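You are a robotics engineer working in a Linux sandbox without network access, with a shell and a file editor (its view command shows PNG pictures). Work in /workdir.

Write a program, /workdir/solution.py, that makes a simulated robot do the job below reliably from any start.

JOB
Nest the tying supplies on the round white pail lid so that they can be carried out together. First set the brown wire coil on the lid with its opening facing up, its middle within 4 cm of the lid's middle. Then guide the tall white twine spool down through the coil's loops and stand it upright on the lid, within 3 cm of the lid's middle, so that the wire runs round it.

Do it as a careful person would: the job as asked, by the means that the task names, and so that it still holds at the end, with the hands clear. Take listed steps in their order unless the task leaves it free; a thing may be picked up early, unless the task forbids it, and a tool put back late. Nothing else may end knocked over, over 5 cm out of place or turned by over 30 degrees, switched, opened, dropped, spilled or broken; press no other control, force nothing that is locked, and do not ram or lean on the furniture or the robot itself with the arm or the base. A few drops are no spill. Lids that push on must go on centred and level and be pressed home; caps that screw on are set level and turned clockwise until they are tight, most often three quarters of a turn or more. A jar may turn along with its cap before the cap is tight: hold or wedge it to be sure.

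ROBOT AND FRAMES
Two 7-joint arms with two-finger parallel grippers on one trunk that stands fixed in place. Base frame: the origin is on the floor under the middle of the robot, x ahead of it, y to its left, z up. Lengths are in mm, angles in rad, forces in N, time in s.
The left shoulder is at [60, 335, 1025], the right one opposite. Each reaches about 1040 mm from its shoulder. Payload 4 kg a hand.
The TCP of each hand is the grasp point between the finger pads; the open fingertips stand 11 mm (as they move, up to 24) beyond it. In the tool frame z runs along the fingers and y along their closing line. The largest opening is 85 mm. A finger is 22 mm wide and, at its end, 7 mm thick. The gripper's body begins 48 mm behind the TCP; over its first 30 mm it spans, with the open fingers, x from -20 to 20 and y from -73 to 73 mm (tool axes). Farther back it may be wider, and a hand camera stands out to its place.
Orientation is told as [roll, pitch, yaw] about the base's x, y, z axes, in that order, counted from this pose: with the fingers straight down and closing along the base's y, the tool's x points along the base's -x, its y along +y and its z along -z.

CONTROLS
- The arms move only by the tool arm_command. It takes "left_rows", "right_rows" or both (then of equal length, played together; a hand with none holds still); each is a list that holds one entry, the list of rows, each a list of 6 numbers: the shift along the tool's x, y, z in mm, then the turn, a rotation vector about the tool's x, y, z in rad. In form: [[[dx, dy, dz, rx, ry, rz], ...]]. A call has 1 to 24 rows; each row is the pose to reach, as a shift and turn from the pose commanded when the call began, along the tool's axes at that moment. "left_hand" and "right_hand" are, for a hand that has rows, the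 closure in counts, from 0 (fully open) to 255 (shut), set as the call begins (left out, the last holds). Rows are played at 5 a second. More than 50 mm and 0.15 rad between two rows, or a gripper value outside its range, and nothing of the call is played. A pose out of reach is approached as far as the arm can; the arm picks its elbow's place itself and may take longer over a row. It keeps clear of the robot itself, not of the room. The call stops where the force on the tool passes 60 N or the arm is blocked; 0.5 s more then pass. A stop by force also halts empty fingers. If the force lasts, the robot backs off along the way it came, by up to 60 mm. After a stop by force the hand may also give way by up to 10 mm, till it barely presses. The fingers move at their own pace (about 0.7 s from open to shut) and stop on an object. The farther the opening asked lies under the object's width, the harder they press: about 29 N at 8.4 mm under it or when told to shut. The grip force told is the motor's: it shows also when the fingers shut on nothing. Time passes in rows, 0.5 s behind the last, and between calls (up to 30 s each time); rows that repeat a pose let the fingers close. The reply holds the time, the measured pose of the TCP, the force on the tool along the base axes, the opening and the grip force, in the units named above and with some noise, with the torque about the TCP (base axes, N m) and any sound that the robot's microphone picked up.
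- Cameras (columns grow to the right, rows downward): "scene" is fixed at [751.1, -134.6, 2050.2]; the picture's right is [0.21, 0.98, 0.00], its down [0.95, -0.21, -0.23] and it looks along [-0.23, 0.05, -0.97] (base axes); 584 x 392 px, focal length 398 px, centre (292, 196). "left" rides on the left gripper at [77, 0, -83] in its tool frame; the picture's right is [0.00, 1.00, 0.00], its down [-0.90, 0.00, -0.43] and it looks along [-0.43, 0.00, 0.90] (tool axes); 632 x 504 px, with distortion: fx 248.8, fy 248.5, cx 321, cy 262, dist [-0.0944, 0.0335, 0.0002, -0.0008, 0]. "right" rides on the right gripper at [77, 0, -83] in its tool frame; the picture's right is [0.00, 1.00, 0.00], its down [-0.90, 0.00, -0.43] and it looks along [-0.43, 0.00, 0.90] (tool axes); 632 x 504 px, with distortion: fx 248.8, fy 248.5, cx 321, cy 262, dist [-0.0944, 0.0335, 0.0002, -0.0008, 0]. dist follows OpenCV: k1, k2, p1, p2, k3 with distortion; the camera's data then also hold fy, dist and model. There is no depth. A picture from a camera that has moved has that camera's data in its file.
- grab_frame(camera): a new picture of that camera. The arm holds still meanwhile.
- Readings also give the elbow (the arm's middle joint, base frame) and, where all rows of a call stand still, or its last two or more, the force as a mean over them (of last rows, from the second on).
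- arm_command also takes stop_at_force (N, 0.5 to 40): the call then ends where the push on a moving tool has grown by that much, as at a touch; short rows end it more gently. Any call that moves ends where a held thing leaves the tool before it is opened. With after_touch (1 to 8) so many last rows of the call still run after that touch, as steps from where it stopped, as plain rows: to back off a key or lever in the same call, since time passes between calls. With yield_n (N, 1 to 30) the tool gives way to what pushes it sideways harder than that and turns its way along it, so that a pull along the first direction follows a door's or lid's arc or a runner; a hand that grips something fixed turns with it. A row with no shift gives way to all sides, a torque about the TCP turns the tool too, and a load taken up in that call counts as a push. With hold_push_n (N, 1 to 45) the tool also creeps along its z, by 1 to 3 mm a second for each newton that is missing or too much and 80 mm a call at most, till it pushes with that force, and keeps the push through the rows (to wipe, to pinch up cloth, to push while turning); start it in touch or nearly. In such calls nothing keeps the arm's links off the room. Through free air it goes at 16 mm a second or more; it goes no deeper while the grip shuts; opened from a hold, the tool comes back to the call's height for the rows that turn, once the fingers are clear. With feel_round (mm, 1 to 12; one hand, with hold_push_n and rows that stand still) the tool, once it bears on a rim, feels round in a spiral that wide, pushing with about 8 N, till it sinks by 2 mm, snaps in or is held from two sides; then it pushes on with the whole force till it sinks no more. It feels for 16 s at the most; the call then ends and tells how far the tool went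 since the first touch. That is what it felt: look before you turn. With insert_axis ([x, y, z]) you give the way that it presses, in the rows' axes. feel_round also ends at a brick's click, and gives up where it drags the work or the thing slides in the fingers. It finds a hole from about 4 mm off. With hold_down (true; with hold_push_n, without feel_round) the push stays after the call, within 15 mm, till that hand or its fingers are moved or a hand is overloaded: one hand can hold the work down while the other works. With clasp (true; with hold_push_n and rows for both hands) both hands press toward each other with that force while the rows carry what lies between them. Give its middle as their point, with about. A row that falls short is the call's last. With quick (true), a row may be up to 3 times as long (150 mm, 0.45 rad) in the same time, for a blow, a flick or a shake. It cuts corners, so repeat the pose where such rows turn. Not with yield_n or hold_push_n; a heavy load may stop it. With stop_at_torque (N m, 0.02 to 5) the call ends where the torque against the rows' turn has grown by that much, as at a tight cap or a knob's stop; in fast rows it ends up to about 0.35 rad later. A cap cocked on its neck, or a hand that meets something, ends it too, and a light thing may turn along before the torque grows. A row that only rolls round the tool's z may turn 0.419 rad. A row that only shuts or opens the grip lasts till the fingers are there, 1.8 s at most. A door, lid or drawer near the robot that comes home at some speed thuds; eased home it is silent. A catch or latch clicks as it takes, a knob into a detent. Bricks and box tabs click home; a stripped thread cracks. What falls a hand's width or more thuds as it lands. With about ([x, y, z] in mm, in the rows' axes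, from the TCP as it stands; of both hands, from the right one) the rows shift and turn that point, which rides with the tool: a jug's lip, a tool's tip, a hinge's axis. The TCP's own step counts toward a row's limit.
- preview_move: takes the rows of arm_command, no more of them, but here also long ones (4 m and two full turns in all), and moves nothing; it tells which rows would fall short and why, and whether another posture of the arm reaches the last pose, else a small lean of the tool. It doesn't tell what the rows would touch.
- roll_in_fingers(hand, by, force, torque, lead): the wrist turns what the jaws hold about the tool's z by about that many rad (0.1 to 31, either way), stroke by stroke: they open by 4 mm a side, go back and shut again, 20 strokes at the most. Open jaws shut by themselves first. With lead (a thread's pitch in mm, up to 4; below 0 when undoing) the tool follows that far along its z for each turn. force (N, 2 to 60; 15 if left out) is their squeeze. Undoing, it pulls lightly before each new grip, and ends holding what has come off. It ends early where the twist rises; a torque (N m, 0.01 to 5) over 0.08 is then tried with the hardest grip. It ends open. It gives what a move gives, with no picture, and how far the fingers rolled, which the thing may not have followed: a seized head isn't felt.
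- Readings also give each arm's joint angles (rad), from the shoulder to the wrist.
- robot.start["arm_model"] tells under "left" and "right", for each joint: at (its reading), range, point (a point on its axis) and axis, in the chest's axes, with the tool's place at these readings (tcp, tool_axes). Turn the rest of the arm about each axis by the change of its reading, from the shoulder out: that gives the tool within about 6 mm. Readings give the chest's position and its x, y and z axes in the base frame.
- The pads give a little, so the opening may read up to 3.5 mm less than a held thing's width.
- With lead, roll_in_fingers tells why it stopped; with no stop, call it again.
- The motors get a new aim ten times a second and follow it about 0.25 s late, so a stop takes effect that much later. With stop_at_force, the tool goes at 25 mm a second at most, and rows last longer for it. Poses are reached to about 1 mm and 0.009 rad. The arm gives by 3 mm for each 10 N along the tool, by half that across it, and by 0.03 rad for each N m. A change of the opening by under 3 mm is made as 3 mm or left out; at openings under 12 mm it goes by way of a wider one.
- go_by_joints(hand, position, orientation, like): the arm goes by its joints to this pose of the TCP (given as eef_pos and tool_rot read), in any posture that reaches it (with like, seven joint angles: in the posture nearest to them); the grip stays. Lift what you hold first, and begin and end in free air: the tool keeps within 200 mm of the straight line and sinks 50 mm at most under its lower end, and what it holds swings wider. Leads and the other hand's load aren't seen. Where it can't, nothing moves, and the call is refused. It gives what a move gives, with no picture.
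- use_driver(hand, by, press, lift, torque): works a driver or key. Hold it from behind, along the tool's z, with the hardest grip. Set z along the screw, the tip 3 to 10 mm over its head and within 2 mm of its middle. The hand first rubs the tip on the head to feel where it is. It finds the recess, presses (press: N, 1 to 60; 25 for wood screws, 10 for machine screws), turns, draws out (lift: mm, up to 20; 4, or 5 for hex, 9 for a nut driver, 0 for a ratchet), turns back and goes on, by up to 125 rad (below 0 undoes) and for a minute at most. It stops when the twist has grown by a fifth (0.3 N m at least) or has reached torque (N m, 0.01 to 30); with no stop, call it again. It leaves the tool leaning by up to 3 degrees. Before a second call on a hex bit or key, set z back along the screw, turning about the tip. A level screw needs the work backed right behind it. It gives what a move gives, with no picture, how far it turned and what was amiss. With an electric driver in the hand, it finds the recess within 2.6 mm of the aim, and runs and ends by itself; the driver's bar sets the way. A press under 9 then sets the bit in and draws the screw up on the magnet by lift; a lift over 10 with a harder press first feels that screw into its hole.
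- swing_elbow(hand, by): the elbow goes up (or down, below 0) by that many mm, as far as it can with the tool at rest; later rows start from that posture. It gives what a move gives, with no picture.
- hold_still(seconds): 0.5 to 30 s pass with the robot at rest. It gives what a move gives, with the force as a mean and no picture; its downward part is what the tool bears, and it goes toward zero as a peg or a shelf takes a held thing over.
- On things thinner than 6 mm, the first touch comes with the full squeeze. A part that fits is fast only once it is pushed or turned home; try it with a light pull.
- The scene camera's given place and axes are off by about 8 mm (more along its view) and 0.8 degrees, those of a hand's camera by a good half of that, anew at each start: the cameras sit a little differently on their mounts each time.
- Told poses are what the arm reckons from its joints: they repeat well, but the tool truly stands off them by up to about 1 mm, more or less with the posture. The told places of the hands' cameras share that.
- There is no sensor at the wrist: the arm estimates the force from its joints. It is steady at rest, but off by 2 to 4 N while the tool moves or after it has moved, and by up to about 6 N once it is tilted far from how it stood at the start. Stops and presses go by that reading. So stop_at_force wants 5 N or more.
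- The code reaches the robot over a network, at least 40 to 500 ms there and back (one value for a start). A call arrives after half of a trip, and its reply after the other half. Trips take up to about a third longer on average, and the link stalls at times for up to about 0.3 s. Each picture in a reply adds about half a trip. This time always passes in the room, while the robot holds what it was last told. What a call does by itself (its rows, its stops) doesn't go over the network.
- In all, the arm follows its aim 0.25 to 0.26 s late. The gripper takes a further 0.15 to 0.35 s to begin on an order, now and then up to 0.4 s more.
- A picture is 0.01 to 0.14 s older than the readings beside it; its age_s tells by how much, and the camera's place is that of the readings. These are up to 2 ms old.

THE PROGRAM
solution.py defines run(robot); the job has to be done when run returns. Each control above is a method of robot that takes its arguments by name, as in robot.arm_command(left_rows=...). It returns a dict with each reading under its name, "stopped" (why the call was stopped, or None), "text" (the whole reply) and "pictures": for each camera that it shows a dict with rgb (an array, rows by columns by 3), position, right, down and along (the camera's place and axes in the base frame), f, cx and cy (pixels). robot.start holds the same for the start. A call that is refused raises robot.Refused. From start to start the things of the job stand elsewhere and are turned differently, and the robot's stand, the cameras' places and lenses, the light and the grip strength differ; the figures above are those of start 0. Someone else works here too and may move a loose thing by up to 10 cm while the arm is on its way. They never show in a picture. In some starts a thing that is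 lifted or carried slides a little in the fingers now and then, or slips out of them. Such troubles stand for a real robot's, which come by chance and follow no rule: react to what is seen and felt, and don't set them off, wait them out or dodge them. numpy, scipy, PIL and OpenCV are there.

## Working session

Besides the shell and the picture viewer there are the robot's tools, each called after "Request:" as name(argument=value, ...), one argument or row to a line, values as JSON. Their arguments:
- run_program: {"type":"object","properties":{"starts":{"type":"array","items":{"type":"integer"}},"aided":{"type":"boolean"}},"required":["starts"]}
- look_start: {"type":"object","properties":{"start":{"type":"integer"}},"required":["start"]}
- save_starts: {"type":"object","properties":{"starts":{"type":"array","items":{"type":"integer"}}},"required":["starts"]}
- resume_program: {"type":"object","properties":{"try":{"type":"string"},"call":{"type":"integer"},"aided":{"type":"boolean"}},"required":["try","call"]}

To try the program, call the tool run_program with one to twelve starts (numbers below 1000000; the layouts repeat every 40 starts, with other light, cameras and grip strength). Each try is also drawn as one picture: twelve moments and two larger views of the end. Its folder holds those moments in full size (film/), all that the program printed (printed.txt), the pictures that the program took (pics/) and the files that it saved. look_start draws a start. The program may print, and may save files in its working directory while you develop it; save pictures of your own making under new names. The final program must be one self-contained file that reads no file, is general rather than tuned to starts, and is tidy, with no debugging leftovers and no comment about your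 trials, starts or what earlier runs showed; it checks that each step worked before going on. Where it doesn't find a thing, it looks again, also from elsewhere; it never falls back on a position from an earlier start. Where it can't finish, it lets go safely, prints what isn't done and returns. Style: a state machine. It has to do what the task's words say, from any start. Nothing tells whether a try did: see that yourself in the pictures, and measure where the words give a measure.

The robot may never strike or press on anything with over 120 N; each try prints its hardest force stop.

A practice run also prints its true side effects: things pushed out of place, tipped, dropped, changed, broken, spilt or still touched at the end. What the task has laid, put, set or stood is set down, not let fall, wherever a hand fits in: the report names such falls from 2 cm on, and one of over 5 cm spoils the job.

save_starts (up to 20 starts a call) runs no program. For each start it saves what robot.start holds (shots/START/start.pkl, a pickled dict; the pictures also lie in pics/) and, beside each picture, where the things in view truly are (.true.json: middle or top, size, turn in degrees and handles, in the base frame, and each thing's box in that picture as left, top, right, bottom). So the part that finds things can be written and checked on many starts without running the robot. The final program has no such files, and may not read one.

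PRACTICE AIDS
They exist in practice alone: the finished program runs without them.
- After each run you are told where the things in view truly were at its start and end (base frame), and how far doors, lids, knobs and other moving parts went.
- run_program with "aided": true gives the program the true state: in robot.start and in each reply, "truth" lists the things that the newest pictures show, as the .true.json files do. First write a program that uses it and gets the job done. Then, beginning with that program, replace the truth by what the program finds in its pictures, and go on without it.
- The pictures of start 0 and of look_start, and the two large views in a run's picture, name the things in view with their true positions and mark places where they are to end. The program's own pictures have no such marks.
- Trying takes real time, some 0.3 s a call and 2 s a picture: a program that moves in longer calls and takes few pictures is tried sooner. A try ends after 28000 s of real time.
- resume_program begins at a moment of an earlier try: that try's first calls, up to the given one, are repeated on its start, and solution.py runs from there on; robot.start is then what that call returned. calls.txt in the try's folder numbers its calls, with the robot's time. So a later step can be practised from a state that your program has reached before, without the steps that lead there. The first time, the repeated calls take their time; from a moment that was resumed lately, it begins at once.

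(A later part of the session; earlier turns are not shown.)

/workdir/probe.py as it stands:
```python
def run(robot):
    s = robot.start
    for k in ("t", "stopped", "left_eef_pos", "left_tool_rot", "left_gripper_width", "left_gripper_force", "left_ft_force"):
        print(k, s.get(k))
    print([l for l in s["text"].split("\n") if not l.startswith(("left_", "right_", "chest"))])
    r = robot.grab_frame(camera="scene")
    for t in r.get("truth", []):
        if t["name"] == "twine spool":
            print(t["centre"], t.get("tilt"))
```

Request:
run_program(
  starts=[2002,2006,2010,2014,2018,2022,2026,2030,2034,2038],
)

```text
start 2002: the program ran to its end; ended at 162 s after 52 calls; force stops 0; side effects: none; picture: runs/041_start2002/film.png
truly, at the start (base frame, mm): wire coil middle [694.0, -447.0, 933.0], turned -114.0 degrees; pail lid middle [560.0, 5.0, 872.0], turned 58.0 degrees; twine spool middle [462.0, 472.0, 947.0], turned 13.0 degrees
truly, at the end (base frame, mm): wire coil middle [561.0, 4.0, 957.0], turned -99.0 degrees; pail lid middle [560.0, 5.0, 872.0], turned 58.0 degrees; twine spool middle [562.0, 3.0, 971.0], turned -47.0 degrees; glass stirring rod middle [694.0, 332.0, 864.0], turned -171.0 degrees; tag roll middle [722.0, 488.0, 885.0], turned -173.0 degrees; fuel beaker middle [788.0, 174.0, 908.0], turned -83.0 degrees
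truly, parts that move: burette stopcock turns from 0 (shut) to 90 (open) degrees: -0 at the start, -0 to -0 on the way, -0 at the end; stirrer hotplate heat dial turns from 0 (shut) to 140 (open) degrees: 0 at the start, 0 to 0 on the way, 0 at the end; acidity meter switch slides from 0 (shut) to 12 (open) mm: -0 at the start, -0 to -0 on the way, -0 at the end; stirrer hotplate stir switch turns from 0 (shut) to 70 (open) degrees: 0 at the start, 0 to 0 on the way, 0 at the end
Done: the coil lies on the lid and the spool stands inside it.

start 2006: the program ran to its end; ended at 158 s after 51 calls; force stops 0; side effects: none; picture: runs/041_start2006/film.png
truly, at the start (base frame, mm): wire coil middle [418.0, -440.0, 933.0], turned -144.0 degrees; pail lid middle [426.0, 35.0, 872.0], turned -105.0 degrees; twine spool middle [423.0, 510.0, 947.0], turned -110.0 degrees; glass stirring rod middle [610.0, 268.0, 864.0], turned 178.0 degrees; fuel beaker middle [672.0, 95.0, 908.0], turned -94.0 degrees; tag roll middle [666.0, 417.0, 885.0], turned 176.0 degrees; lye beaker middle [648.0, -103.0, 895.0], turned -94.0 degrees
truly, at the end (base frame, mm): wire coil middle [426.0, 35.0, 957.0], turned -99.0 degrees; pail lid middle [426.0, 35.0, 872.0], turned -105.0 degrees; twine spool middle [428.0, 33.0, 971.0], turned -110.0 degrees; glass stirring rod middle [610.0, 268.0, 864.0], turned 178.0 degrees; lye beaker middle [648.0, -103.0, 895.0], turned -94.0 degrees; magnetic stir bar middle [661.0, -195.0, 864.0], turned -104.0 degrees; tag roll middle [666.0, 417.0, 885.0], turned 176.0 degrees
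truly, parts that move: acidity meter switch slides from 0 (shut) to 12 (open) mm: -0 at the start, -0 to -0 on the way, -0 at the end
Done: the coil lies on the lid and the spool stands inside it.

start 2010: the program ran to its end; ended at 141 s after 54 calls; force stops 0; side effects: none; picture: runs/041_start2010/film.png
truly, at the start (base frame, mm): wire coil middle [525.0, -434.0, 933.0], turned 108.0 degrees; pail lid middle [396.0, 38.0, 872.0], turned -17.0 degrees; twine spool middle [492.0, 462.0, 947.0], turned -3.0 degrees; lye beaker middle [640.0, -104.0, 895.0], turned -88.0 degrees; glass stirring rod middle [565.0, 261.0, 864.0], turned -176.0 degrees; fuel beaker middle [645.0, 96.0, 908.0], turned -88.0 degrees; magnetic stir bar middle [663.0, -194.0, 864.0], turned -98.0 degrees
truly, at the end (base frame, mm): wire coil middle [394.0, 42.0, 957.0], turned 109.0 degrees; pail lid middle [396.0, 38.0, 872.0], turned -17.0 degrees; twine spool middle [397.0, 33.0, 971.0], turned -60.0 degrees; glass stirring rod middle [565.0, 261.0, 864.0], turned -176.0 degrees; tag roll middle [605.0, 415.0, 885.0], turned -178.0 degrees; lye beaker middle [640.0, -104.0, 895.0], turned -88.0 degrees
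truly, parts that move: acidity meter switch slides from 0 (shut) to 12 (open) mm: -0 at the start, -0 to -0 on the way, -0 at the end; burette stopcock turns from 0 (shut) to 90 (open) degrees: -0 at the start, -0 to -0 on the way, -0 at the end; stirrer hotplate heat dial turns from 0 (shut) to 140 (open) degrees: 0 at the start, 0 to 0 on the way, 0 at the end; tube spinner switch turns from 0 (shut) to 70 (open) degrees: 0 at the start, 0 to 0 on the way, 0 at the end; stirrer hotplate stir switch turns from 0 (shut) to 70 (open) degrees: 0 at the start, 0 to 0 on the way, 0 at the end; flow cup cock turns from 0 (shut) to 90 (open) degrees: -0 at the start, -0 to -0 on the way, -0 at the end; label printer print key slides from 0 (shut) to 5 (open) mm: -0 at the start, -0 to -0 on the way, -0 at the end; bench scale tare key slides from 0 (shut) to 5 (open) mm: -0 at the start, -0 to -0 on the way, -0 at the end
Done: the coil lies on the lid and the spool stands inside it.

start 2014: the program ran to its end; ended at 255 s after 94 calls; force stops 0; side effects: none; picture: runs/041_start2014/film.png
truly, at the start (base frame, mm): wire coil middle [452.0, -318.0, 933.0], turned -57.0 degrees; pail lid middle [452.0, 87.0, 872.0], turned -73.0 degrees; twine spool middle [555.0, 424.0, 947.0], turned -142.0 degrees; glass stirring rod middle [652.0, 252.0, 864.0], turned 176.0 degrees; lye beaker middle [682.0, -120.0, 895.0], turned -96.0 degrees; fuel beaker middle [711.0, 78.0, 908.0], turned -96.0 degrees; tag roll middle [712.0, 400.0, 885.0], turned 174.0 degrees; magnetic stir bar middle [693.0, -211.0, 864.0], turned -106.0 degrees
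truly, at the end (base frame, mm): wire coil middle [451.0, 86.0, 956.0], turned -73.0 degrees; pail lid middle [452.0, 87.0, 872.0], turned -73.0 degrees; twine spool middle [454.0, 85.0, 971.0], turned -149.0 degrees; lye beaker middle [682.0, -120.0, 895.0], turned -96.0 degrees; glass stirring rod middle [652.0, 252.0, 864.0], turned 176.0 degrees; magnetic stir bar middle [693.0, -211.0, 864.0], turned -106.0 degrees; tag roll middle [712.0, 400.0, 885.0], turned 174.0 degrees
truly, parts that move: acidity meter switch slides from 0 (shut) to 12 (open) mm: -0 at the start, -0 to -0 on the way, -0 at the end; bench scale tare key slides from 0 (shut) to 5 (open) mm: -0 at the start, -0 to -0 on the way, -0 at the end; label printer print key slides from 0 (shut) to 5 (open) mm: -0 at the start, -0 to -0 on the way, -0 at the end
Done: the coil lies on the lid and the spool stands inside it.

start 2018: the program ran to its end; ended at 215 s after 96 calls; force stops 0; side effects: none; picture: runs/041_start2018/film.png
truly, at the start (base frame, mm): wire coil middle [486.0, -486.0, 933.0], turned -44.0 degrees; pail lid middle [418.0, 7.0, 872.0], turned 106.0 degrees; twine spool middle [434.0, 220.0, 947.0], turned -82.0 degrees; fuel beaker middle [689.0, 62.0, 908.0], turned -93.0 degrees; glass stirring rod middle [622.0, 233.0, 864.0], turned 179.0 degrees; lye beaker middle [669.0, -137.0, 895.0], turned -93.0 degrees; catch beaker middle [793.0, 148.0, 908.0], turned -93.0 degrees; oil beaker middle [773.0, -52.0, 908.0], turned -93.0 degrees; tag roll middle [674.0, 384.0, 885.0], turned 177.0 degrees
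truly, at the end (base frame, mm): wire coil middle [417.0, 11.0, 957.0], turned -59.0 degrees; pail lid middle [418.0, 7.0, 872.0], turned 106.0 degrees; twine spool middle [420.0, 4.0, 971.0], turned -89.0 degrees; glass stirring rod middle [622.0, 233.0, 864.0], turned 179.0 degrees; tag roll middle [674.0, 384.0, 885.0], turned 177.0 degrees
truly, parts that move: acidity meter switch slides from 0 (shut) to 12 (open) mm: -0 at the start, -0 to -0 on the way, -0 at the end
Done: the coil lies on the lid and the spool stands inside it.

start 2022: the program ran to its end; ended at 150 s after 51 calls; force stops 0; side effects: none; picture: runs/041_start2022/film.png
truly, at the start (base frame, mm): wire coil middle [540.0, -410.0, 933.0], turned -123.0 degrees; pail lid middle [494.0, -44.0, 872.0], turned 177.0 degrees; twine spool middle [535.0, 404.0, 947.0], turned 53.0 degrees; lye beaker middle [692.0, -114.0, 895.0], turned -92.0 degrees; magnetic stir bar middle [709.0, -205.0, 864.0], turned -102.0 degrees; methanol beaker middle [778.0, -218.0, 908.0], turned -92.0 degrees; fuel beaker middle [711.0, 86.0, 908.0], turned -92.0 degrees; oil beaker middle [796.0, -28.0, 908.0], turned -92.0 degrees; glass stirring rod middle [643.0, 256.0, 864.0], turned 180.0 degrees
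truly, at the end (base frame, mm): wire coil middle [497.0, -41.0, 957.0], turned -108.0 degrees; pail lid middle [494.0, -44.0, 872.0], turned 177.0 degrees; twine spool middle [494.0, -50.0, 971.0], turned 39.0 degrees; glass stirring rod middle [643.0, 256.0, 864.0], turned 180.0 degrees; fuel beaker middle [711.0, 86.0, 908.0], turned -92.0 degrees; tag roll middle [694.0, 407.0, 885.0], turned 178.0 degrees; magnetic stir bar middle [709.0, -205.0, 864.0], turned -102.0 degrees; lye beaker middle [692.0, -114.0, 895.0], turned -92.0 degrees
truly, parts that move: stirrer hotplate heat dial turns from 0 (shut) to 140 (open) degrees: 0 at the start, 0 to 0 on the way, 0 at the end; acidity meter switch slides from 0 (shut) to 12 (open) mm: -0 at the start, -0 to -0 on the way, -0 at the end; bench scale tare key slides from 0 (shut) to 5 (open) mm: -0 at the start, -0 to -0 on the way, -0 at the end; label printer print key slides from 0 (shut) to 5 (open) mm: -0 at the start, -0 to -0 on the way, -0 at the end; flow cup cock turns from 0 (shut) to 90 (open) degrees: -0 at the start, -0 to -0 on the way, -0 at the end; stirrer hotplate stir switch turns from 0 (shut) to 70 (open) degrees: 0 at the start, 0 to 0 on the way, 0 at the end
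Done: the coil lies on the lid and the spool stands inside it.

start 2026: the program ran to its end; ended at 133 s after 50 calls; force stops 0; side effects: none; picture: runs/041_start2026/film.png
truly, at the start (base frame, mm): wire coil middle [568.0, -422.0, 933.0], turned 63.0 degrees; pail lid middle [468.0, 46.0, 872.0], turned 30.0 degrees; twine spool middle [479.0, 366.0, 947.0], turned -36.0 degrees; glass stirring rod middle [624.0, 303.0, 864.0], turned -172.0 degrees; fuel beaker middle [716.0, 144.0, 908.0], turned -84.0 degrees; tag roll middle [654.0, 459.0, 885.0], turned -174.0 degrees
truly, at the end (base frame, mm): wire coil middle [469.0, 46.0, 957.0], turned 78.0 degrees; pail lid middle [469.0, 46.0, 872.0], turned 30.0 degrees; twine spool middle [469.0, 43.0, 971.0], turned -41.0 degrees; glass stirring rod middle [624.0, 303.0, 864.0], turned -172.0 degrees; tag roll middle [654.0, 459.0, 885.0], turned -174.0 degrees
truly, parts that move: tube spinner switch turns from 0 (shut) to 70 (open) degrees: 0 at the start, 0 to 0 on the way, 0 at the end; stirrer hotplate stir switch turns from 0 (shut) to 70 (open) degrees: 0 at the start, 0 to 0 on the way, 0 at the end; stirrer hotplate heat dial turns from 0 (shut) to 140 (open) degrees: 0 at the start, 0 to 0 on the way, 0 at the end; flow cup cock turns from 0 (shut) to 90 (open) degrees: -0 at the start, -0 to -0 on the way, -0 at the end; acidity meter switch slides from 0 (shut) to 12 (open) mm: -0 at the start, -0 to -0 on the way, -0 at the end; bench scale tare key slides from 0 (shut) to 5 (open) mm: -0 at the start, -0 to -0 on the way, -0 at the end; label printer print key slides from 0 (shut) to 5 (open) mm: -0 at the start, -0 to -0 on the way, -0 at the end
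Done: the coil lies on the lid and the spool stands inside it.

start 2030: the program ran to its end; ended at 147 s after 54 calls; force stops 0; side effects: none; picture: runs/041_start2030/film.png
truly, at the start (base frame, mm): wire coil middle [425.0, -511.0, 933.0], turned -61.0 degrees; pail lid middle [385.0, 102.0, 872.0], turned 170.0 degrees; twine spool middle [481.0, 299.0, 947.0], turned -20.0 degrees; glass stirring rod middle [595.0, 227.0, 864.0], turned 179.0 degrees; fuel beaker middle [662.0, 56.0, 908.0], turned -93.0 degrees; tag roll middle [647.0, 377.0, 885.0], turned 177.0 degrees; catch beaker middle [766.0, 141.0, 908.0], turned -93.0 degrees; lye beaker middle [643.0, -143.0, 895.0], turned -93.0 degrees
truly, at the end (base frame, mm): wire coil middle [385.0, 105.0, 956.0], turned -76.0 degrees; pail lid middle [385.0, 102.0, 872.0], turned 170.0 degrees; twine spool middle [384.0, 103.0, 971.0], turned -20.0 degrees; lye beaker middle [643.0, -143.0, 895.0], turned -93.0 degrees; tag roll middle [647.0, 377.0, 885.0], turned 177.0 degrees; glass stirring rod middle [595.0, 227.0, 864.0], turned 179.0 degrees
truly, parts that move: acidity meter switch slides from 0 (shut) to 12 (open) mm: -0 at the start, -0 to -0 on the way, -0 at the end; label printer print key slides from 0 (shut) to 5 (open) mm: -0 at the start, -0 to -0 on the way, -0 at the end; bench scale tare key slides from 0 (shut) to 5 (open) mm: -0 at the start, -0 to -0 on the way, -0 at the end
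Done: the coil lies on the lid and the spool stands inside it.

start 2034: the program ran to its end; ended at 128 s after 51 calls; force stops 0; side effects: none; picture: runs/041_start2034/film.png
truly, at the start (base frame, mm): wire coil middle [407.0, -306.0, 933.0], turned -94.0 degrees; pail lid middle [409.0, 57.0, 872.0], turned 153.0 degrees; twine spool middle [359.0, 333.0, 947.0], turned 98.0 degrees; glass stirring rod middle [595.0, 171.0, 864.0], turned 177.0 degrees; tag roll middle [654.0, 319.0, 885.0], turned 175.0 degrees; lye beaker middle [624.0, -201.0, 895.0], turned -95.0 degrees; fuel beaker middle [653.0, -3.0, 908.0], turned -95.0 degrees; acidity meter switch middle [671.0, 496.0, 886.0], slid to -0.0 (shut 0.0, open 12.0)
truly, at the end (base frame, mm): wire coil middle [411.0, 58.0, 956.0], turned -94.0 degrees; pail lid middle [409.0, 57.0, 872.0], turned 153.0 degrees; twine spool middle [406.0, 55.0, 971.0], turned 98.0 degrees; lye beaker middle [624.0, -201.0, 895.0], turned -95.0 degrees; tag roll middle [654.0, 319.0, 885.0], turned 175.0 degrees; magnetic stir bar middle [636.0, -292.0, 864.0], turned -105.0 degrees; glass stirring rod middle [595.0, 171.0, 864.0], turned 177.0 degrees
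truly, parts that move: acidity meter switch slides from 0 (shut) to 12 (open) mm: -0 at the start, -0 to -0 on the way, -0 at the end
Done: the coil lies on the lid and the spool stands inside it.

start 2038: the program ran to its end; ended at 126 s after 51 calls; force stops 0; side effects: none; picture: runs/041_start2038/film.png
truly, at the start (base frame, mm): wire coil middle [512.0, -493.0, 933.0], turned 11.0 degrees; pail lid middle [497.0, 76.0, 872.0], turned 162.0 degrees; twine spool middle [635.0, 351.0, 947.0], turned 67.0 degrees; glass stirring rod middle [676.0, 148.0, 864.0], turned 175.0 degrees; lye beaker middle [697.0, -224.0, 895.0], turned -97.0 degrees; tag roll middle [739.0, 294.0, 885.0], turned 173.0 degrees; magnetic stir bar middle [706.0, -316.0, 864.0], turned -107.0 degrees
truly, at the end (base frame, mm): wire coil middle [497.0, 75.0, 956.0], turned 86.0 degrees; pail lid middle [497.0, 76.0, 872.0], turned 162.0 degrees; twine spool middle [492.0, 73.0, 971.0], turned 66.0 degrees; lye beaker middle [697.0, -224.0, 895.0], turned -97.0 degrees; magnetic stir bar middle [706.0, -316.0, 864.0], turned -107.0 degrees; tag roll middle [739.0, 294.0, 885.0], turned 173.0 degrees; fuel beaker middle [730.0, -27.0, 908.0], turned -97.0 degrees
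truly, parts that move: acidity meter switch slides from 0 (shut) to 12 (open) mm: -0 at the start, -0 to -0 on the way, -0 at the end; burette stopcock turns from 0 (shut) to 90 (open) degrees: -0 at the start, -0 to -0 on the way, -0 at the end; tube spinner switch turns from 0 (shut) to 70 (open) degrees: 0 at the start, 0 to 0 on the way, 0 at the end; stirrer hotplate heat dial turns from 0 (shut) to 140 (open) degrees: 0 at the start, 0 to 0 on the way, 0 at the end; stirrer hotplate stir switch turns from 0 (shut) to 70 (open) degrees: 0 at the start, 0 to 0 on the way, 0 at the end; flow cup cock turns from 0 (shut) to 90 (open) degrees: -0 at the start, -0 to -0 on the way, -0 at the end; label printer print key slides from 0 (shut) to 5 (open) mm: -0 at the start, -0 to -0 on the way, -0 at the end; bench scale tare key slides from 0 (shut) to 5 (open) mm: -0 at the start, -0 to -0 on the way, -0 at the end
Done: the coil lies on the lid and the spool stands inside it.
```

```bash
cd /workdir; for s in 2014 2018; do echo == $s; awk '{printf "%s:%s(%.1f) ", $1, substr($4,1,2), $2-p; p=$2} END{print ""}' runs/041_start$s/calls.txt; ls runs/041_start$s/pics | grep png | tr '\n' ' '; echo; done
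python3 - <<'E'
import glob
from PIL import Image
fs=sorted(glob.glob('runs/041_start*/film.png'))
M=Image.new('RGB',(5*400,2*320))
for k,f in enumerate(fs):
    M.paste(Image.open(f).convert('RGB').crop((709,600,1211,1000)).resize((400,320),Image.LANCZOS),((k%5)*400,(k//5)*320))
M.save('m4.png')
E
```

```text
== 2014
1:go(10.8) 2:gr(0.3) 3:go(7.7) 4:gr(0.3) 5:go(8.9) 6:gr(0.3) 7:go(8.0) 8:go(7.8) 9:ar(2.3) 10:gr(0.3) 11:ar(1.7) 12:gr(0.3) 13:ar(1.5) 14:ar(3.8) 15:ar(2.0) 16:ar(2.0) 17:gr(0.2) 18:ar(5.4) 19:gr(0.4) 20:ar(1.7) 21:ar(2.7) 22:ar(2.0) 23:ar(2.8) 24:ar(2.0) 25:ar(2.1) 26:go(12.6) 27:gr(0.3) 28:go(7.5) 29:gr(0.3) 30:go(7.3) 31:ar(1.6) 32:gr(0.4) 33:ar(1.8) 34:gr(0.3) 35:ar(1.4) 36:ar(3.3) 37:ar(2.3) 38:ar(1.4) 39:gr(0.3) 40:ar(3.1) 41:ar(1.5) 42:ar(1.5) 43:gr(0.3) 44:ar(2.6) 45:gr(0.4) 46:ar(3.2) 47:ar(2.8) 48:go(11.3) 49:gr(0.2) 50:gr(0.6) 51:gr(0.6) 52:go(7.5) 53:gr(0.3) 54:go(7.5) 55:ar(1.6) 56:gr(0.3) 57:ar(1.8) 58:gr(0.3) 59:ar(1.4) 60:ar(3.3) 61:ar(1.8) 62:ar(1.4) 63:gr(0.3) 64:ar(1.6) 65:ar(1.8) 66:ar(2.0) 67:ar(1.4) 68:ar(2.4) 69:ar(2.8) 70:go(10.9) 71:gr(0.3) 72:go(7.6) 73:gr(0.3) 74:go(4.7) 75:ar(1.6) 76:gr(0.3) 77:ar(1.8) 78:gr(0.3) 79:ar(3.6) 80:ar(1.8) 81:ar(1.4) 82:gr(0.4) 83:ar(1.4) 84:ar(1.7) 85:ar(2.8) 86:ar(3.2) 87:gr(0.4) 88:ar(7.4) 89:ar(2.8) 90:ar(1.8) 91:ar(2.8) 92:go(8.9) 93:gr(0.3) 94:gr(0.7) 
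000_left.png 000_right.png 000_scene.png 003_left.png 006_left.png 009_right.png 015_right.png 017_right.png 024_left.png 027_left.png 038_left.png 041_left.png 045_left.png 047_left.png 053_right.png 058_right.png 060_right.png 066_right.png 067_right.png 068_left.png 071_left.png 075_left.png 077_left.png 083_right.png 093_right.png 095_left.png 099_left.png 101_left.png 105_right.png 111_right.png 119_right.png 120_right.png 
== 2018
1:go(5.9) 2:gr(0.2) 3:go(7.2) 4:gr(0.1) 5:go(9.2) 6:gr(0.2) 7:go(7.7) 8:go(6.5) 9:ar(2.0) 10:gr(0.2) 11:ar(1.4) 12:gr(0.2) 13:ar(1.2) 14:ar(3.7) 15:ar(2.1) 16:ar(1.8) 17:gr(0.2) 18:ar(5.6) 19:ar(0.8) 20:gr(0.2) 21:ar(1.2) 22:gr(0.1) 23:ar(1.5) 24:ar(2.7) 25:ar(2.1) 26:ar(2.4) 27:ar(1.7) 28:ar(1.8) 29:go(12.4) 30:gr(0.2) 31:go(7.2) 32:gr(0.2) 33:go(6.3) 34:ar(1.5) 35:gr(0.1) 36:ar(1.6) 37:gr(0.2) 38:ar(3.3) 39:ar(2.1) 40:ar(1.3) 41:gr(0.1) 42:ar(1.2) 43:ar(1.7) 44:ar(1.3) 45:ar(1.2) 46:gr(0.2) 47:ar(2.2) 48:ar(2.7) 49:ar(1.2) 50:go(4.0) 51:gr(0.1) 52:gr(0.4) 53:gr(0.9) 54:go(7.3) 55:gr(0.1) 56:go(6.4) 57:ar(1.5) 58:gr(0.1) 59:ar(1.6) 60:gr(0.2) 61:ar(1.2) 62:ar(3.1) 63:ar(2.2) 64:ar(1.2) 65:ar(1.3) 66:ar(1.2) 67:gr(0.2) 68:ar(2.2) 69:ar(2.7) 70:go(3.9) 71:gr(0.2) 72:gr(0.3) 73:gr(0.9) 74:go(7.3) 75:gr(0.2) 76:go(6.3) 77:ar(1.5) 78:gr(0.1) 79:ar(1.6) 80:gr(0.1) 81:ar(3.4) 82:ar(1.8) 83:ar(1.3) 84:gr(0.1) 85:ar(1.2) 86:ar(1.7) 87:ar(2.6) 88:ar(3.0) 89:gr(0.2) 90:ar(7.1) 91:ar(2.6) 92:ar(1.6) 93:ar(2.5) 94:go(6.4) 95:gr(0.2) 96:gr(0.3) 
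000_left.png 000_right.png 000_scene.png 003_left.png 006_left.png 009_right.png 015_right.png 017_right.png 024_left.png 028_left.png 030_left.png 041_left.png 044_left.png 048_left.png 050_left.png 055_right.png 061_right.png 067_right.png 068_right.png 069_left.png 073_left.png 077_left.png 079_left.png 087_right.png 092_right.png 093_right.png 094_left.png 097_left.png 100_left.png 103_left.png 107_right.png 113_right.png 121_right.png 122_right.png 
```

View /workdir/m4.png

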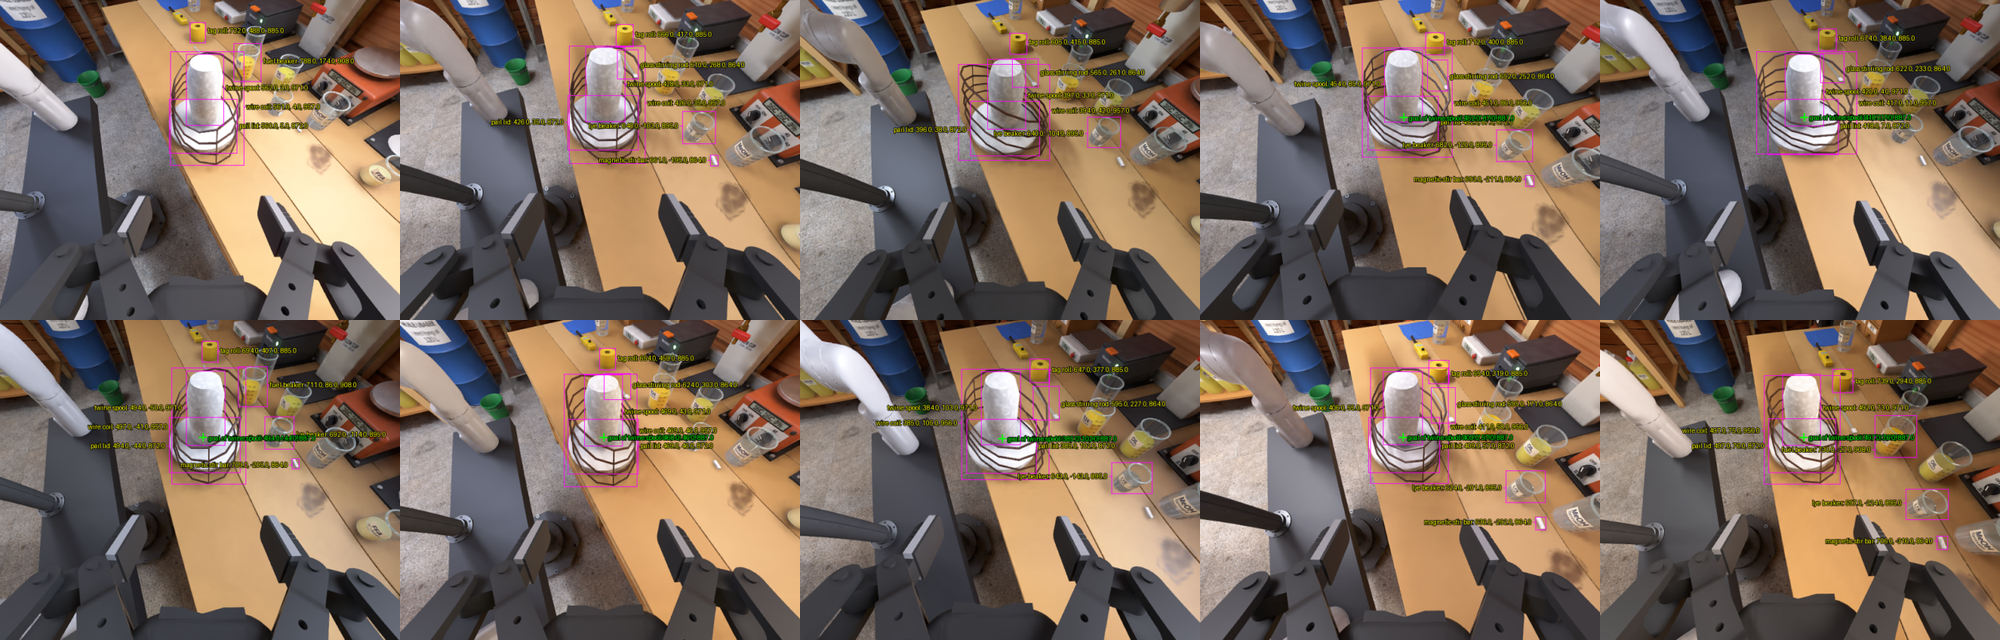

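View /workdir/runs/041_start2014/film.png

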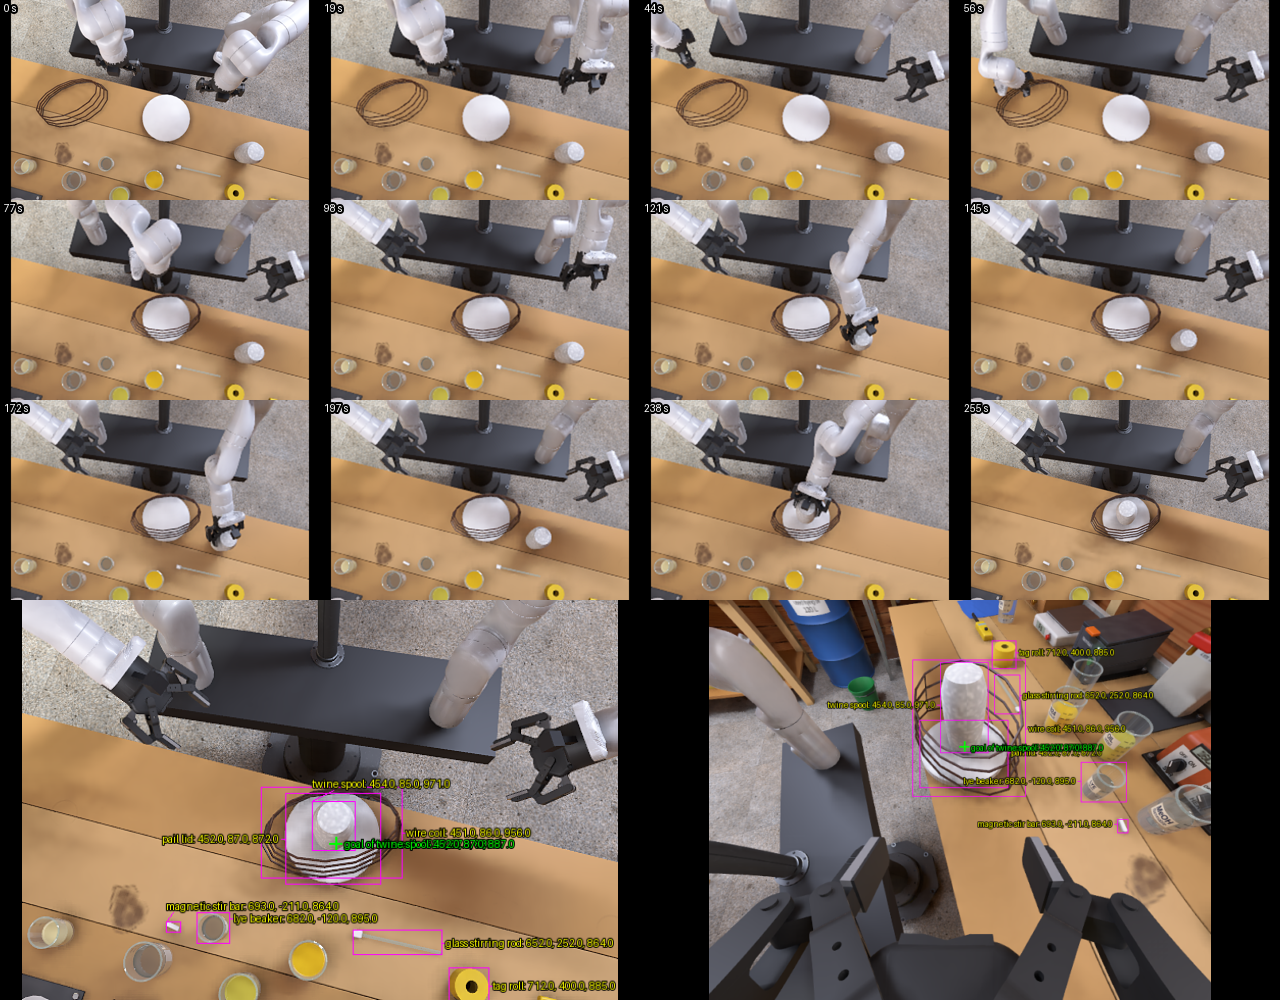

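View /workdir/runs/041_start2018/film.png

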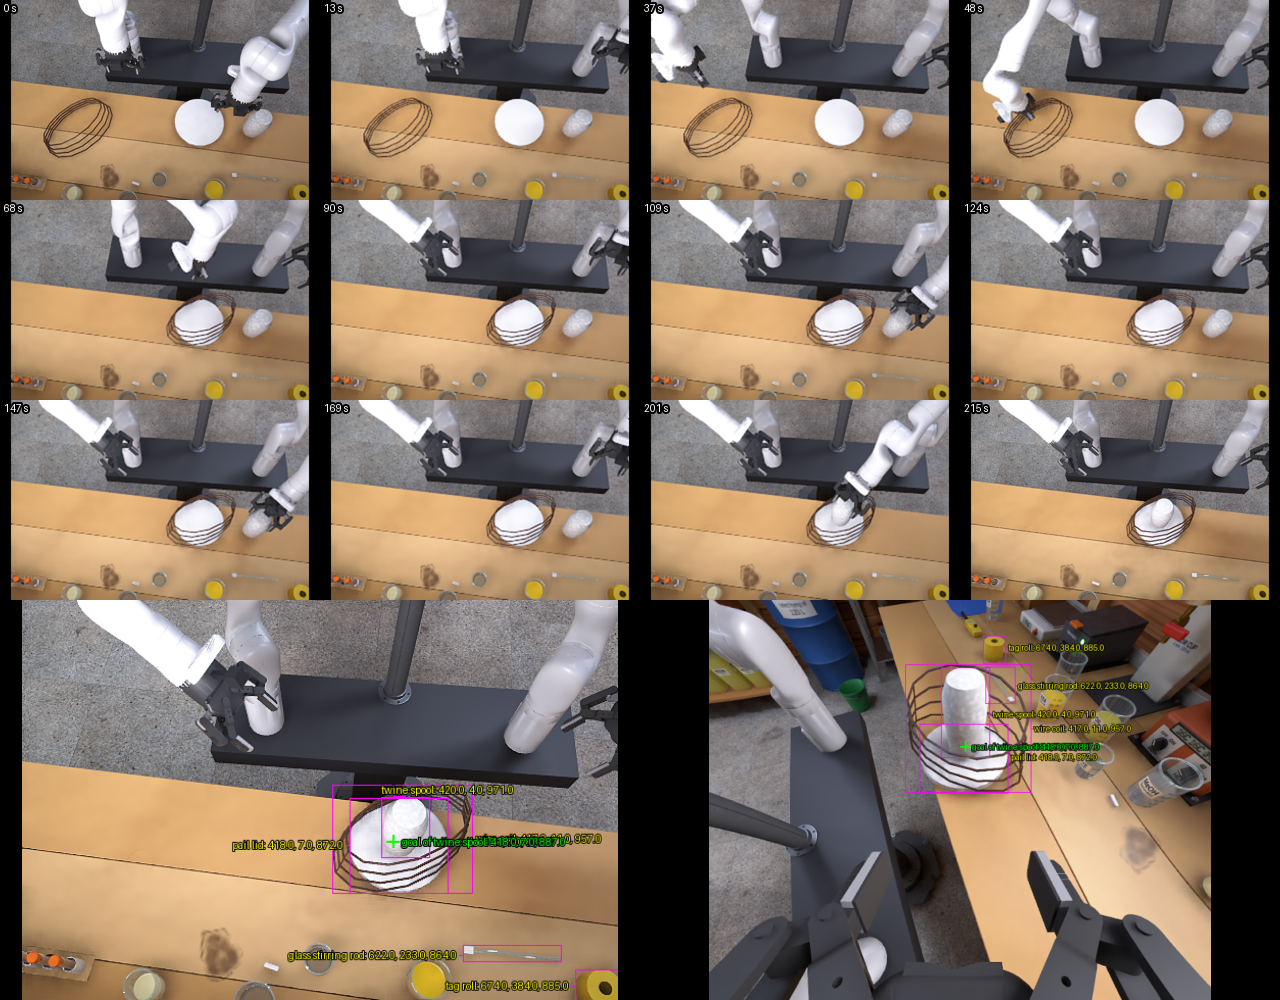

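```bash
cd /workdir; cp probe.py solution.py
```

```text
(no output)
```

Request:
resume_program(
  try="041_start2014",
  call=40,
  aided=true,
)

```text
start 2014: the program ran to its end; ended at 122 s after 1 calls; force stops 0; side effects: twine ball is still touched; picture: runs/042_start2014/film.png
truly, at the start (base frame, mm): wire coil middle [452.0, -318.0, 933.0], turned -57.0 degrees; pail lid middle [452.0, 87.0, 872.0], turned -73.0 degrees; twine spool middle [555.0, 424.0, 947.0], turned -142.0 degrees; glass stirring rod middle [652.0, 252.0, 864.0], turned 176.0 degrees; lye beaker middle [682.0, -120.0, 895.0], turned -96.0 degrees; fuel beaker middle [711.0, 78.0, 908.0], turned -96.0 degrees; tag roll middle [712.0, 400.0, 885.0], turned 174.0 degrees; magnetic stir bar middle [693.0, -211.0, 864.0], turned -106.0 degrees
truly, at the end (base frame, mm): wire coil middle [451.0, 86.0, 957.0], turned -73.0 degrees; pail lid middle [452.0, 87.0, 872.0], turned -73.0 degrees; twine spool middle [522.0, 312.0, 949.0], turned -149.0 degrees; glass stirring rod middle [652.0, 252.0, 864.0], turned 176.0 degrees; tag roll middle [712.0, 400.0, 885.0], turned 174.0 degrees; fuel beaker middle [711.0, 78.0, 908.0], turned -96.0 degrees; catch beaker middle [819.0, 158.0, 908.0], turned -96.0 degrees; acidity meter middle [736.0, 647.0, 871.0], turned 174.0 degrees; lye beaker middle [682.0, -120.0, 895.0], turned -96.0 degrees; label printer print key middle [923.0, 243.0, 905.0], slid to -0.0 (shut 0.0, open 5.0); magnetic stir bar middle [693.0, -211.0, 864.0], turned -106.0 degrees
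truly, parts that move: acidity meter switch slides from 0 (shut) to 12 (open) mm: -0 at the start, -0 to -0 on the way, -0 at the end; bench scale tare key slides from 0 (shut) to 5 (open) mm: -0 at the start, -0 to -0 on the way, -0 at the end; label printer print key slides from 0 (shut) to 5 (open) mm: -0 at the start, -0 to -0 on the way, -0 at the end
t 121.2
stopped None
left_eef_pos [515.2, 300.0, 1023.2]
left_tool_rot [-0.011, 0.702, -2.485]
left_gripper_width 74.8
left_gripper_force 22.3
left_ft_force [-1.0, 2.1, 6.1]
['t: 121.2', "left joints allow a turn about the tool's z of: [4.887, -1.396]"]
[522.0, 312.0, 949.0] 8
```

Request:
resume_program(
  try="041_start2014",
  call=66,
  aided=true,
)

```text
start 2014: the program ran to its end; ended at 181 s after 1 calls; force stops 0; side effects: twine ball is still touched; picture: runs/043_start2014/film.png
truly, at the start (base frame, mm): wire coil middle [452.0, -318.0, 933.0], turned -57.0 degrees; pail lid middle [452.0, 87.0, 872.0], turned -73.0 degrees; twine spool middle [555.0, 424.0, 947.0], turned -142.0 degrees; glass stirring rod middle [652.0, 252.0, 864.0], turned 176.0 degrees; lye beaker middle [682.0, -120.0, 895.0], turned -96.0 degrees; fuel beaker middle [711.0, 78.0, 908.0], turned -96.0 degrees; tag roll middle [712.0, 400.0, 885.0], turned 174.0 degrees; magnetic stir bar middle [693.0, -211.0, 864.0], turned -106.0 degrees
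truly, at the end (base frame, mm): wire coil middle [451.0, 86.0, 957.0], turned -73.0 degrees; pail lid middle [452.0, 87.0, 872.0], turned -73.0 degrees; twine spool middle [516.0, 303.0, 1156.0], turned -150.0 degrees; glass stirring rod middle [652.0, 252.0, 864.0], turned 176.0 degrees; tag roll middle [712.0, 400.0, 885.0], turned 174.0 degrees; lye beaker middle [682.0, -120.0, 895.0], turned -96.0 degrees; fuel beaker middle [711.0, 78.0, 908.0], turned -96.0 degrees; magnetic stir bar middle [693.0, -211.0, 864.0], turned -106.0 degrees
truly, parts that move: acidity meter switch slides from 0 (shut) to 12 (open) mm: -0 at the start, -0 to -0 on the way, -0 at the end; label printer print key slides from 0 (shut) to 5 (open) mm: -0 at the start, -0 to -0 on the way, -0 at the end; bench scale tare key slides from 0 (shut) to 5 (open) mm: -0 at the start, -0 to -0 on the way, -0 at the end
t 180.0
stopped None
left_eef_pos [514.2, 301.9, 1201.7]
left_tool_rot [0.003, 0.702, -2.62]
left_gripper_width 80.1
left_gripper_force 22.5
left_ft_force [-1.4, -0.9, -1.2]
['t: 180.0', "left joints allow a turn about the tool's z of: [4.014, -1.92]"]
[516.0, 303.0, 1156.0] 0
```

Request:
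resume_program(
  try="041_start2018",
  call=43,
  aided=true,
)

```text
start 2018: the program ran to its end; ended at 110 s after 1 calls; force stops 0; side effects: twine ball is still touched; picture: runs/044_start2018/film.png
truly, at the start (base frame, mm): wire coil middle [486.0, -486.0, 933.0], turned -44.0 degrees; pail lid middle [418.0, 7.0, 872.0], turned 106.0 degrees; twine spool middle [434.0, 220.0, 947.0], turned -82.0 degrees; fuel beaker middle [689.0, 62.0, 908.0], turned -93.0 degrees; glass stirring rod middle [622.0, 233.0, 864.0], turned 179.0 degrees; lye beaker middle [669.0, -137.0, 895.0], turned -93.0 degrees; catch beaker middle [793.0, 148.0, 908.0], turned -93.0 degrees; oil beaker middle [773.0, -52.0, 908.0], turned -93.0 degrees; tag roll middle [674.0, 384.0, 885.0], turned 177.0 degrees
truly, at the end (base frame, mm): wire coil middle [417.0, 11.0, 957.0], turned -59.0 degrees; pail lid middle [418.0, 7.0, 872.0], turned 106.0 degrees; twine spool middle [435.0, 219.0, 948.0], turned -84.0 degrees; glass stirring rod middle [622.0, 233.0, 864.0], turned 179.0 degrees; tag roll middle [674.0, 384.0, 885.0], turned 177.0 degrees; fuel beaker middle [689.0, 62.0, 908.0], turned -93.0 degrees; catch beaker middle [793.0, 148.0, 908.0], turned -93.0 degrees; acidity meter switch middle [682.0, 561.0, 886.0], slid to -0.0 (shut 0.0, open 12.0); lye beaker middle [669.0, -137.0, 895.0], turned -93.0 degrees; oil beaker middle [773.0, -52.0, 908.0], turned -93.0 degrees
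truly, parts that move: tube spinner switch turns from 0 (shut) to 70 (open) degrees: 0 at the start, 0 to 0 on the way, 0 at the end; acidity meter switch slides from 0 (shut) to 12 (open) mm: -0 at the start, -0 to -0 on the way, -0 at the end
t 109.3
stopped stopped in row 5 (left hand): the force on the tool changed by as much as was asked; the commanded pose now lies on the row's line, as far along as the tool got
left_eef_pos [433.0, 220.1, 1009.5]
left_tool_rot [-0.002, 0.523, 2.353]
left_gripper_width 79.7
left_gripper_force 32.4
left_ft_force [0.1, 1.9, 1.9]
['t: 109.3', "left joints allow a turn about the tool's z of: [1.745, -4.189]", "stopped in row 5 (left hand): the force on the tool changed by as much as was asked; the commanded pose now lies on the row's line, as far along as the tool got"]
[435.0, 219.0, 948.0] 0
```

Request:
resume_program(
  try="041_start2018",
  call=64,
  aided=true,
)

```text
start 2018: the program ran to its end; ended at 149 s after 1 calls; force stops 0; side effects: twine ball is still touched; twine spool was let fall 3 cm into its place; picture: runs/045_start2018/film.png
truly, at the start (base frame, mm): wire coil middle [486.0, -486.0, 933.0], turned -44.0 degrees; pail lid middle [418.0, 7.0, 872.0], turned 106.0 degrees; twine spool middle [434.0, 220.0, 947.0], turned -82.0 degrees; fuel beaker middle [689.0, 62.0, 908.0], turned -93.0 degrees; glass stirring rod middle [622.0, 233.0, 864.0], turned 179.0 degrees; lye beaker middle [669.0, -137.0, 895.0], turned -93.0 degrees; catch beaker middle [793.0, 148.0, 908.0], turned -93.0 degrees; oil beaker middle [773.0, -52.0, 908.0], turned -93.0 degrees; tag roll middle [674.0, 384.0, 885.0], turned 177.0 degrees
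truly, at the end (base frame, mm): wire coil middle [417.0, 11.0, 957.0], turned -59.0 degrees; pail lid middle [418.0, 7.0, 872.0], turned 106.0 degrees; twine spool middle [434.0, 220.0, 948.0], turned -90.0 degrees; glass stirring rod middle [622.0, 233.0, 864.0], turned 179.0 degrees; tag roll middle [674.0, 384.0, 885.0], turned 177.0 degrees; fuel beaker middle [689.0, 62.0, 908.0], turned -93.0 degrees; catch beaker middle [793.0, 148.0, 908.0], turned -93.0 degrees; lye beaker middle [669.0, -137.0, 895.0], turned -93.0 degrees
t 148.9
stopped None
left_eef_pos [433.2, 220.0, 1020.6]
left_tool_rot [0.003, 0.52, 2.358]
left_gripper_width 79.7
left_gripper_force 0.1
left_ft_force [-0.7, 2.9, -1.7]
['t: 148.9', "left joints allow a turn about the tool's z of: [1.92, -4.189]"]
[434.0, 220.0, 948.0] 0
```

```bash
cd /workdir && cp final_v6.py solution.py && cmp solution.py runs/041_start2038/solution.py && echo restored && grep -nE 'open\(|pickle|truth|print\(' solution.py
```

```text
restored
1334:        print("Done: the coil lies on the lid and the spool stands inside it.")
1348:        print(f"Not done: {undone}the spool does not stand inside the coil; {self.trouble}.")
```

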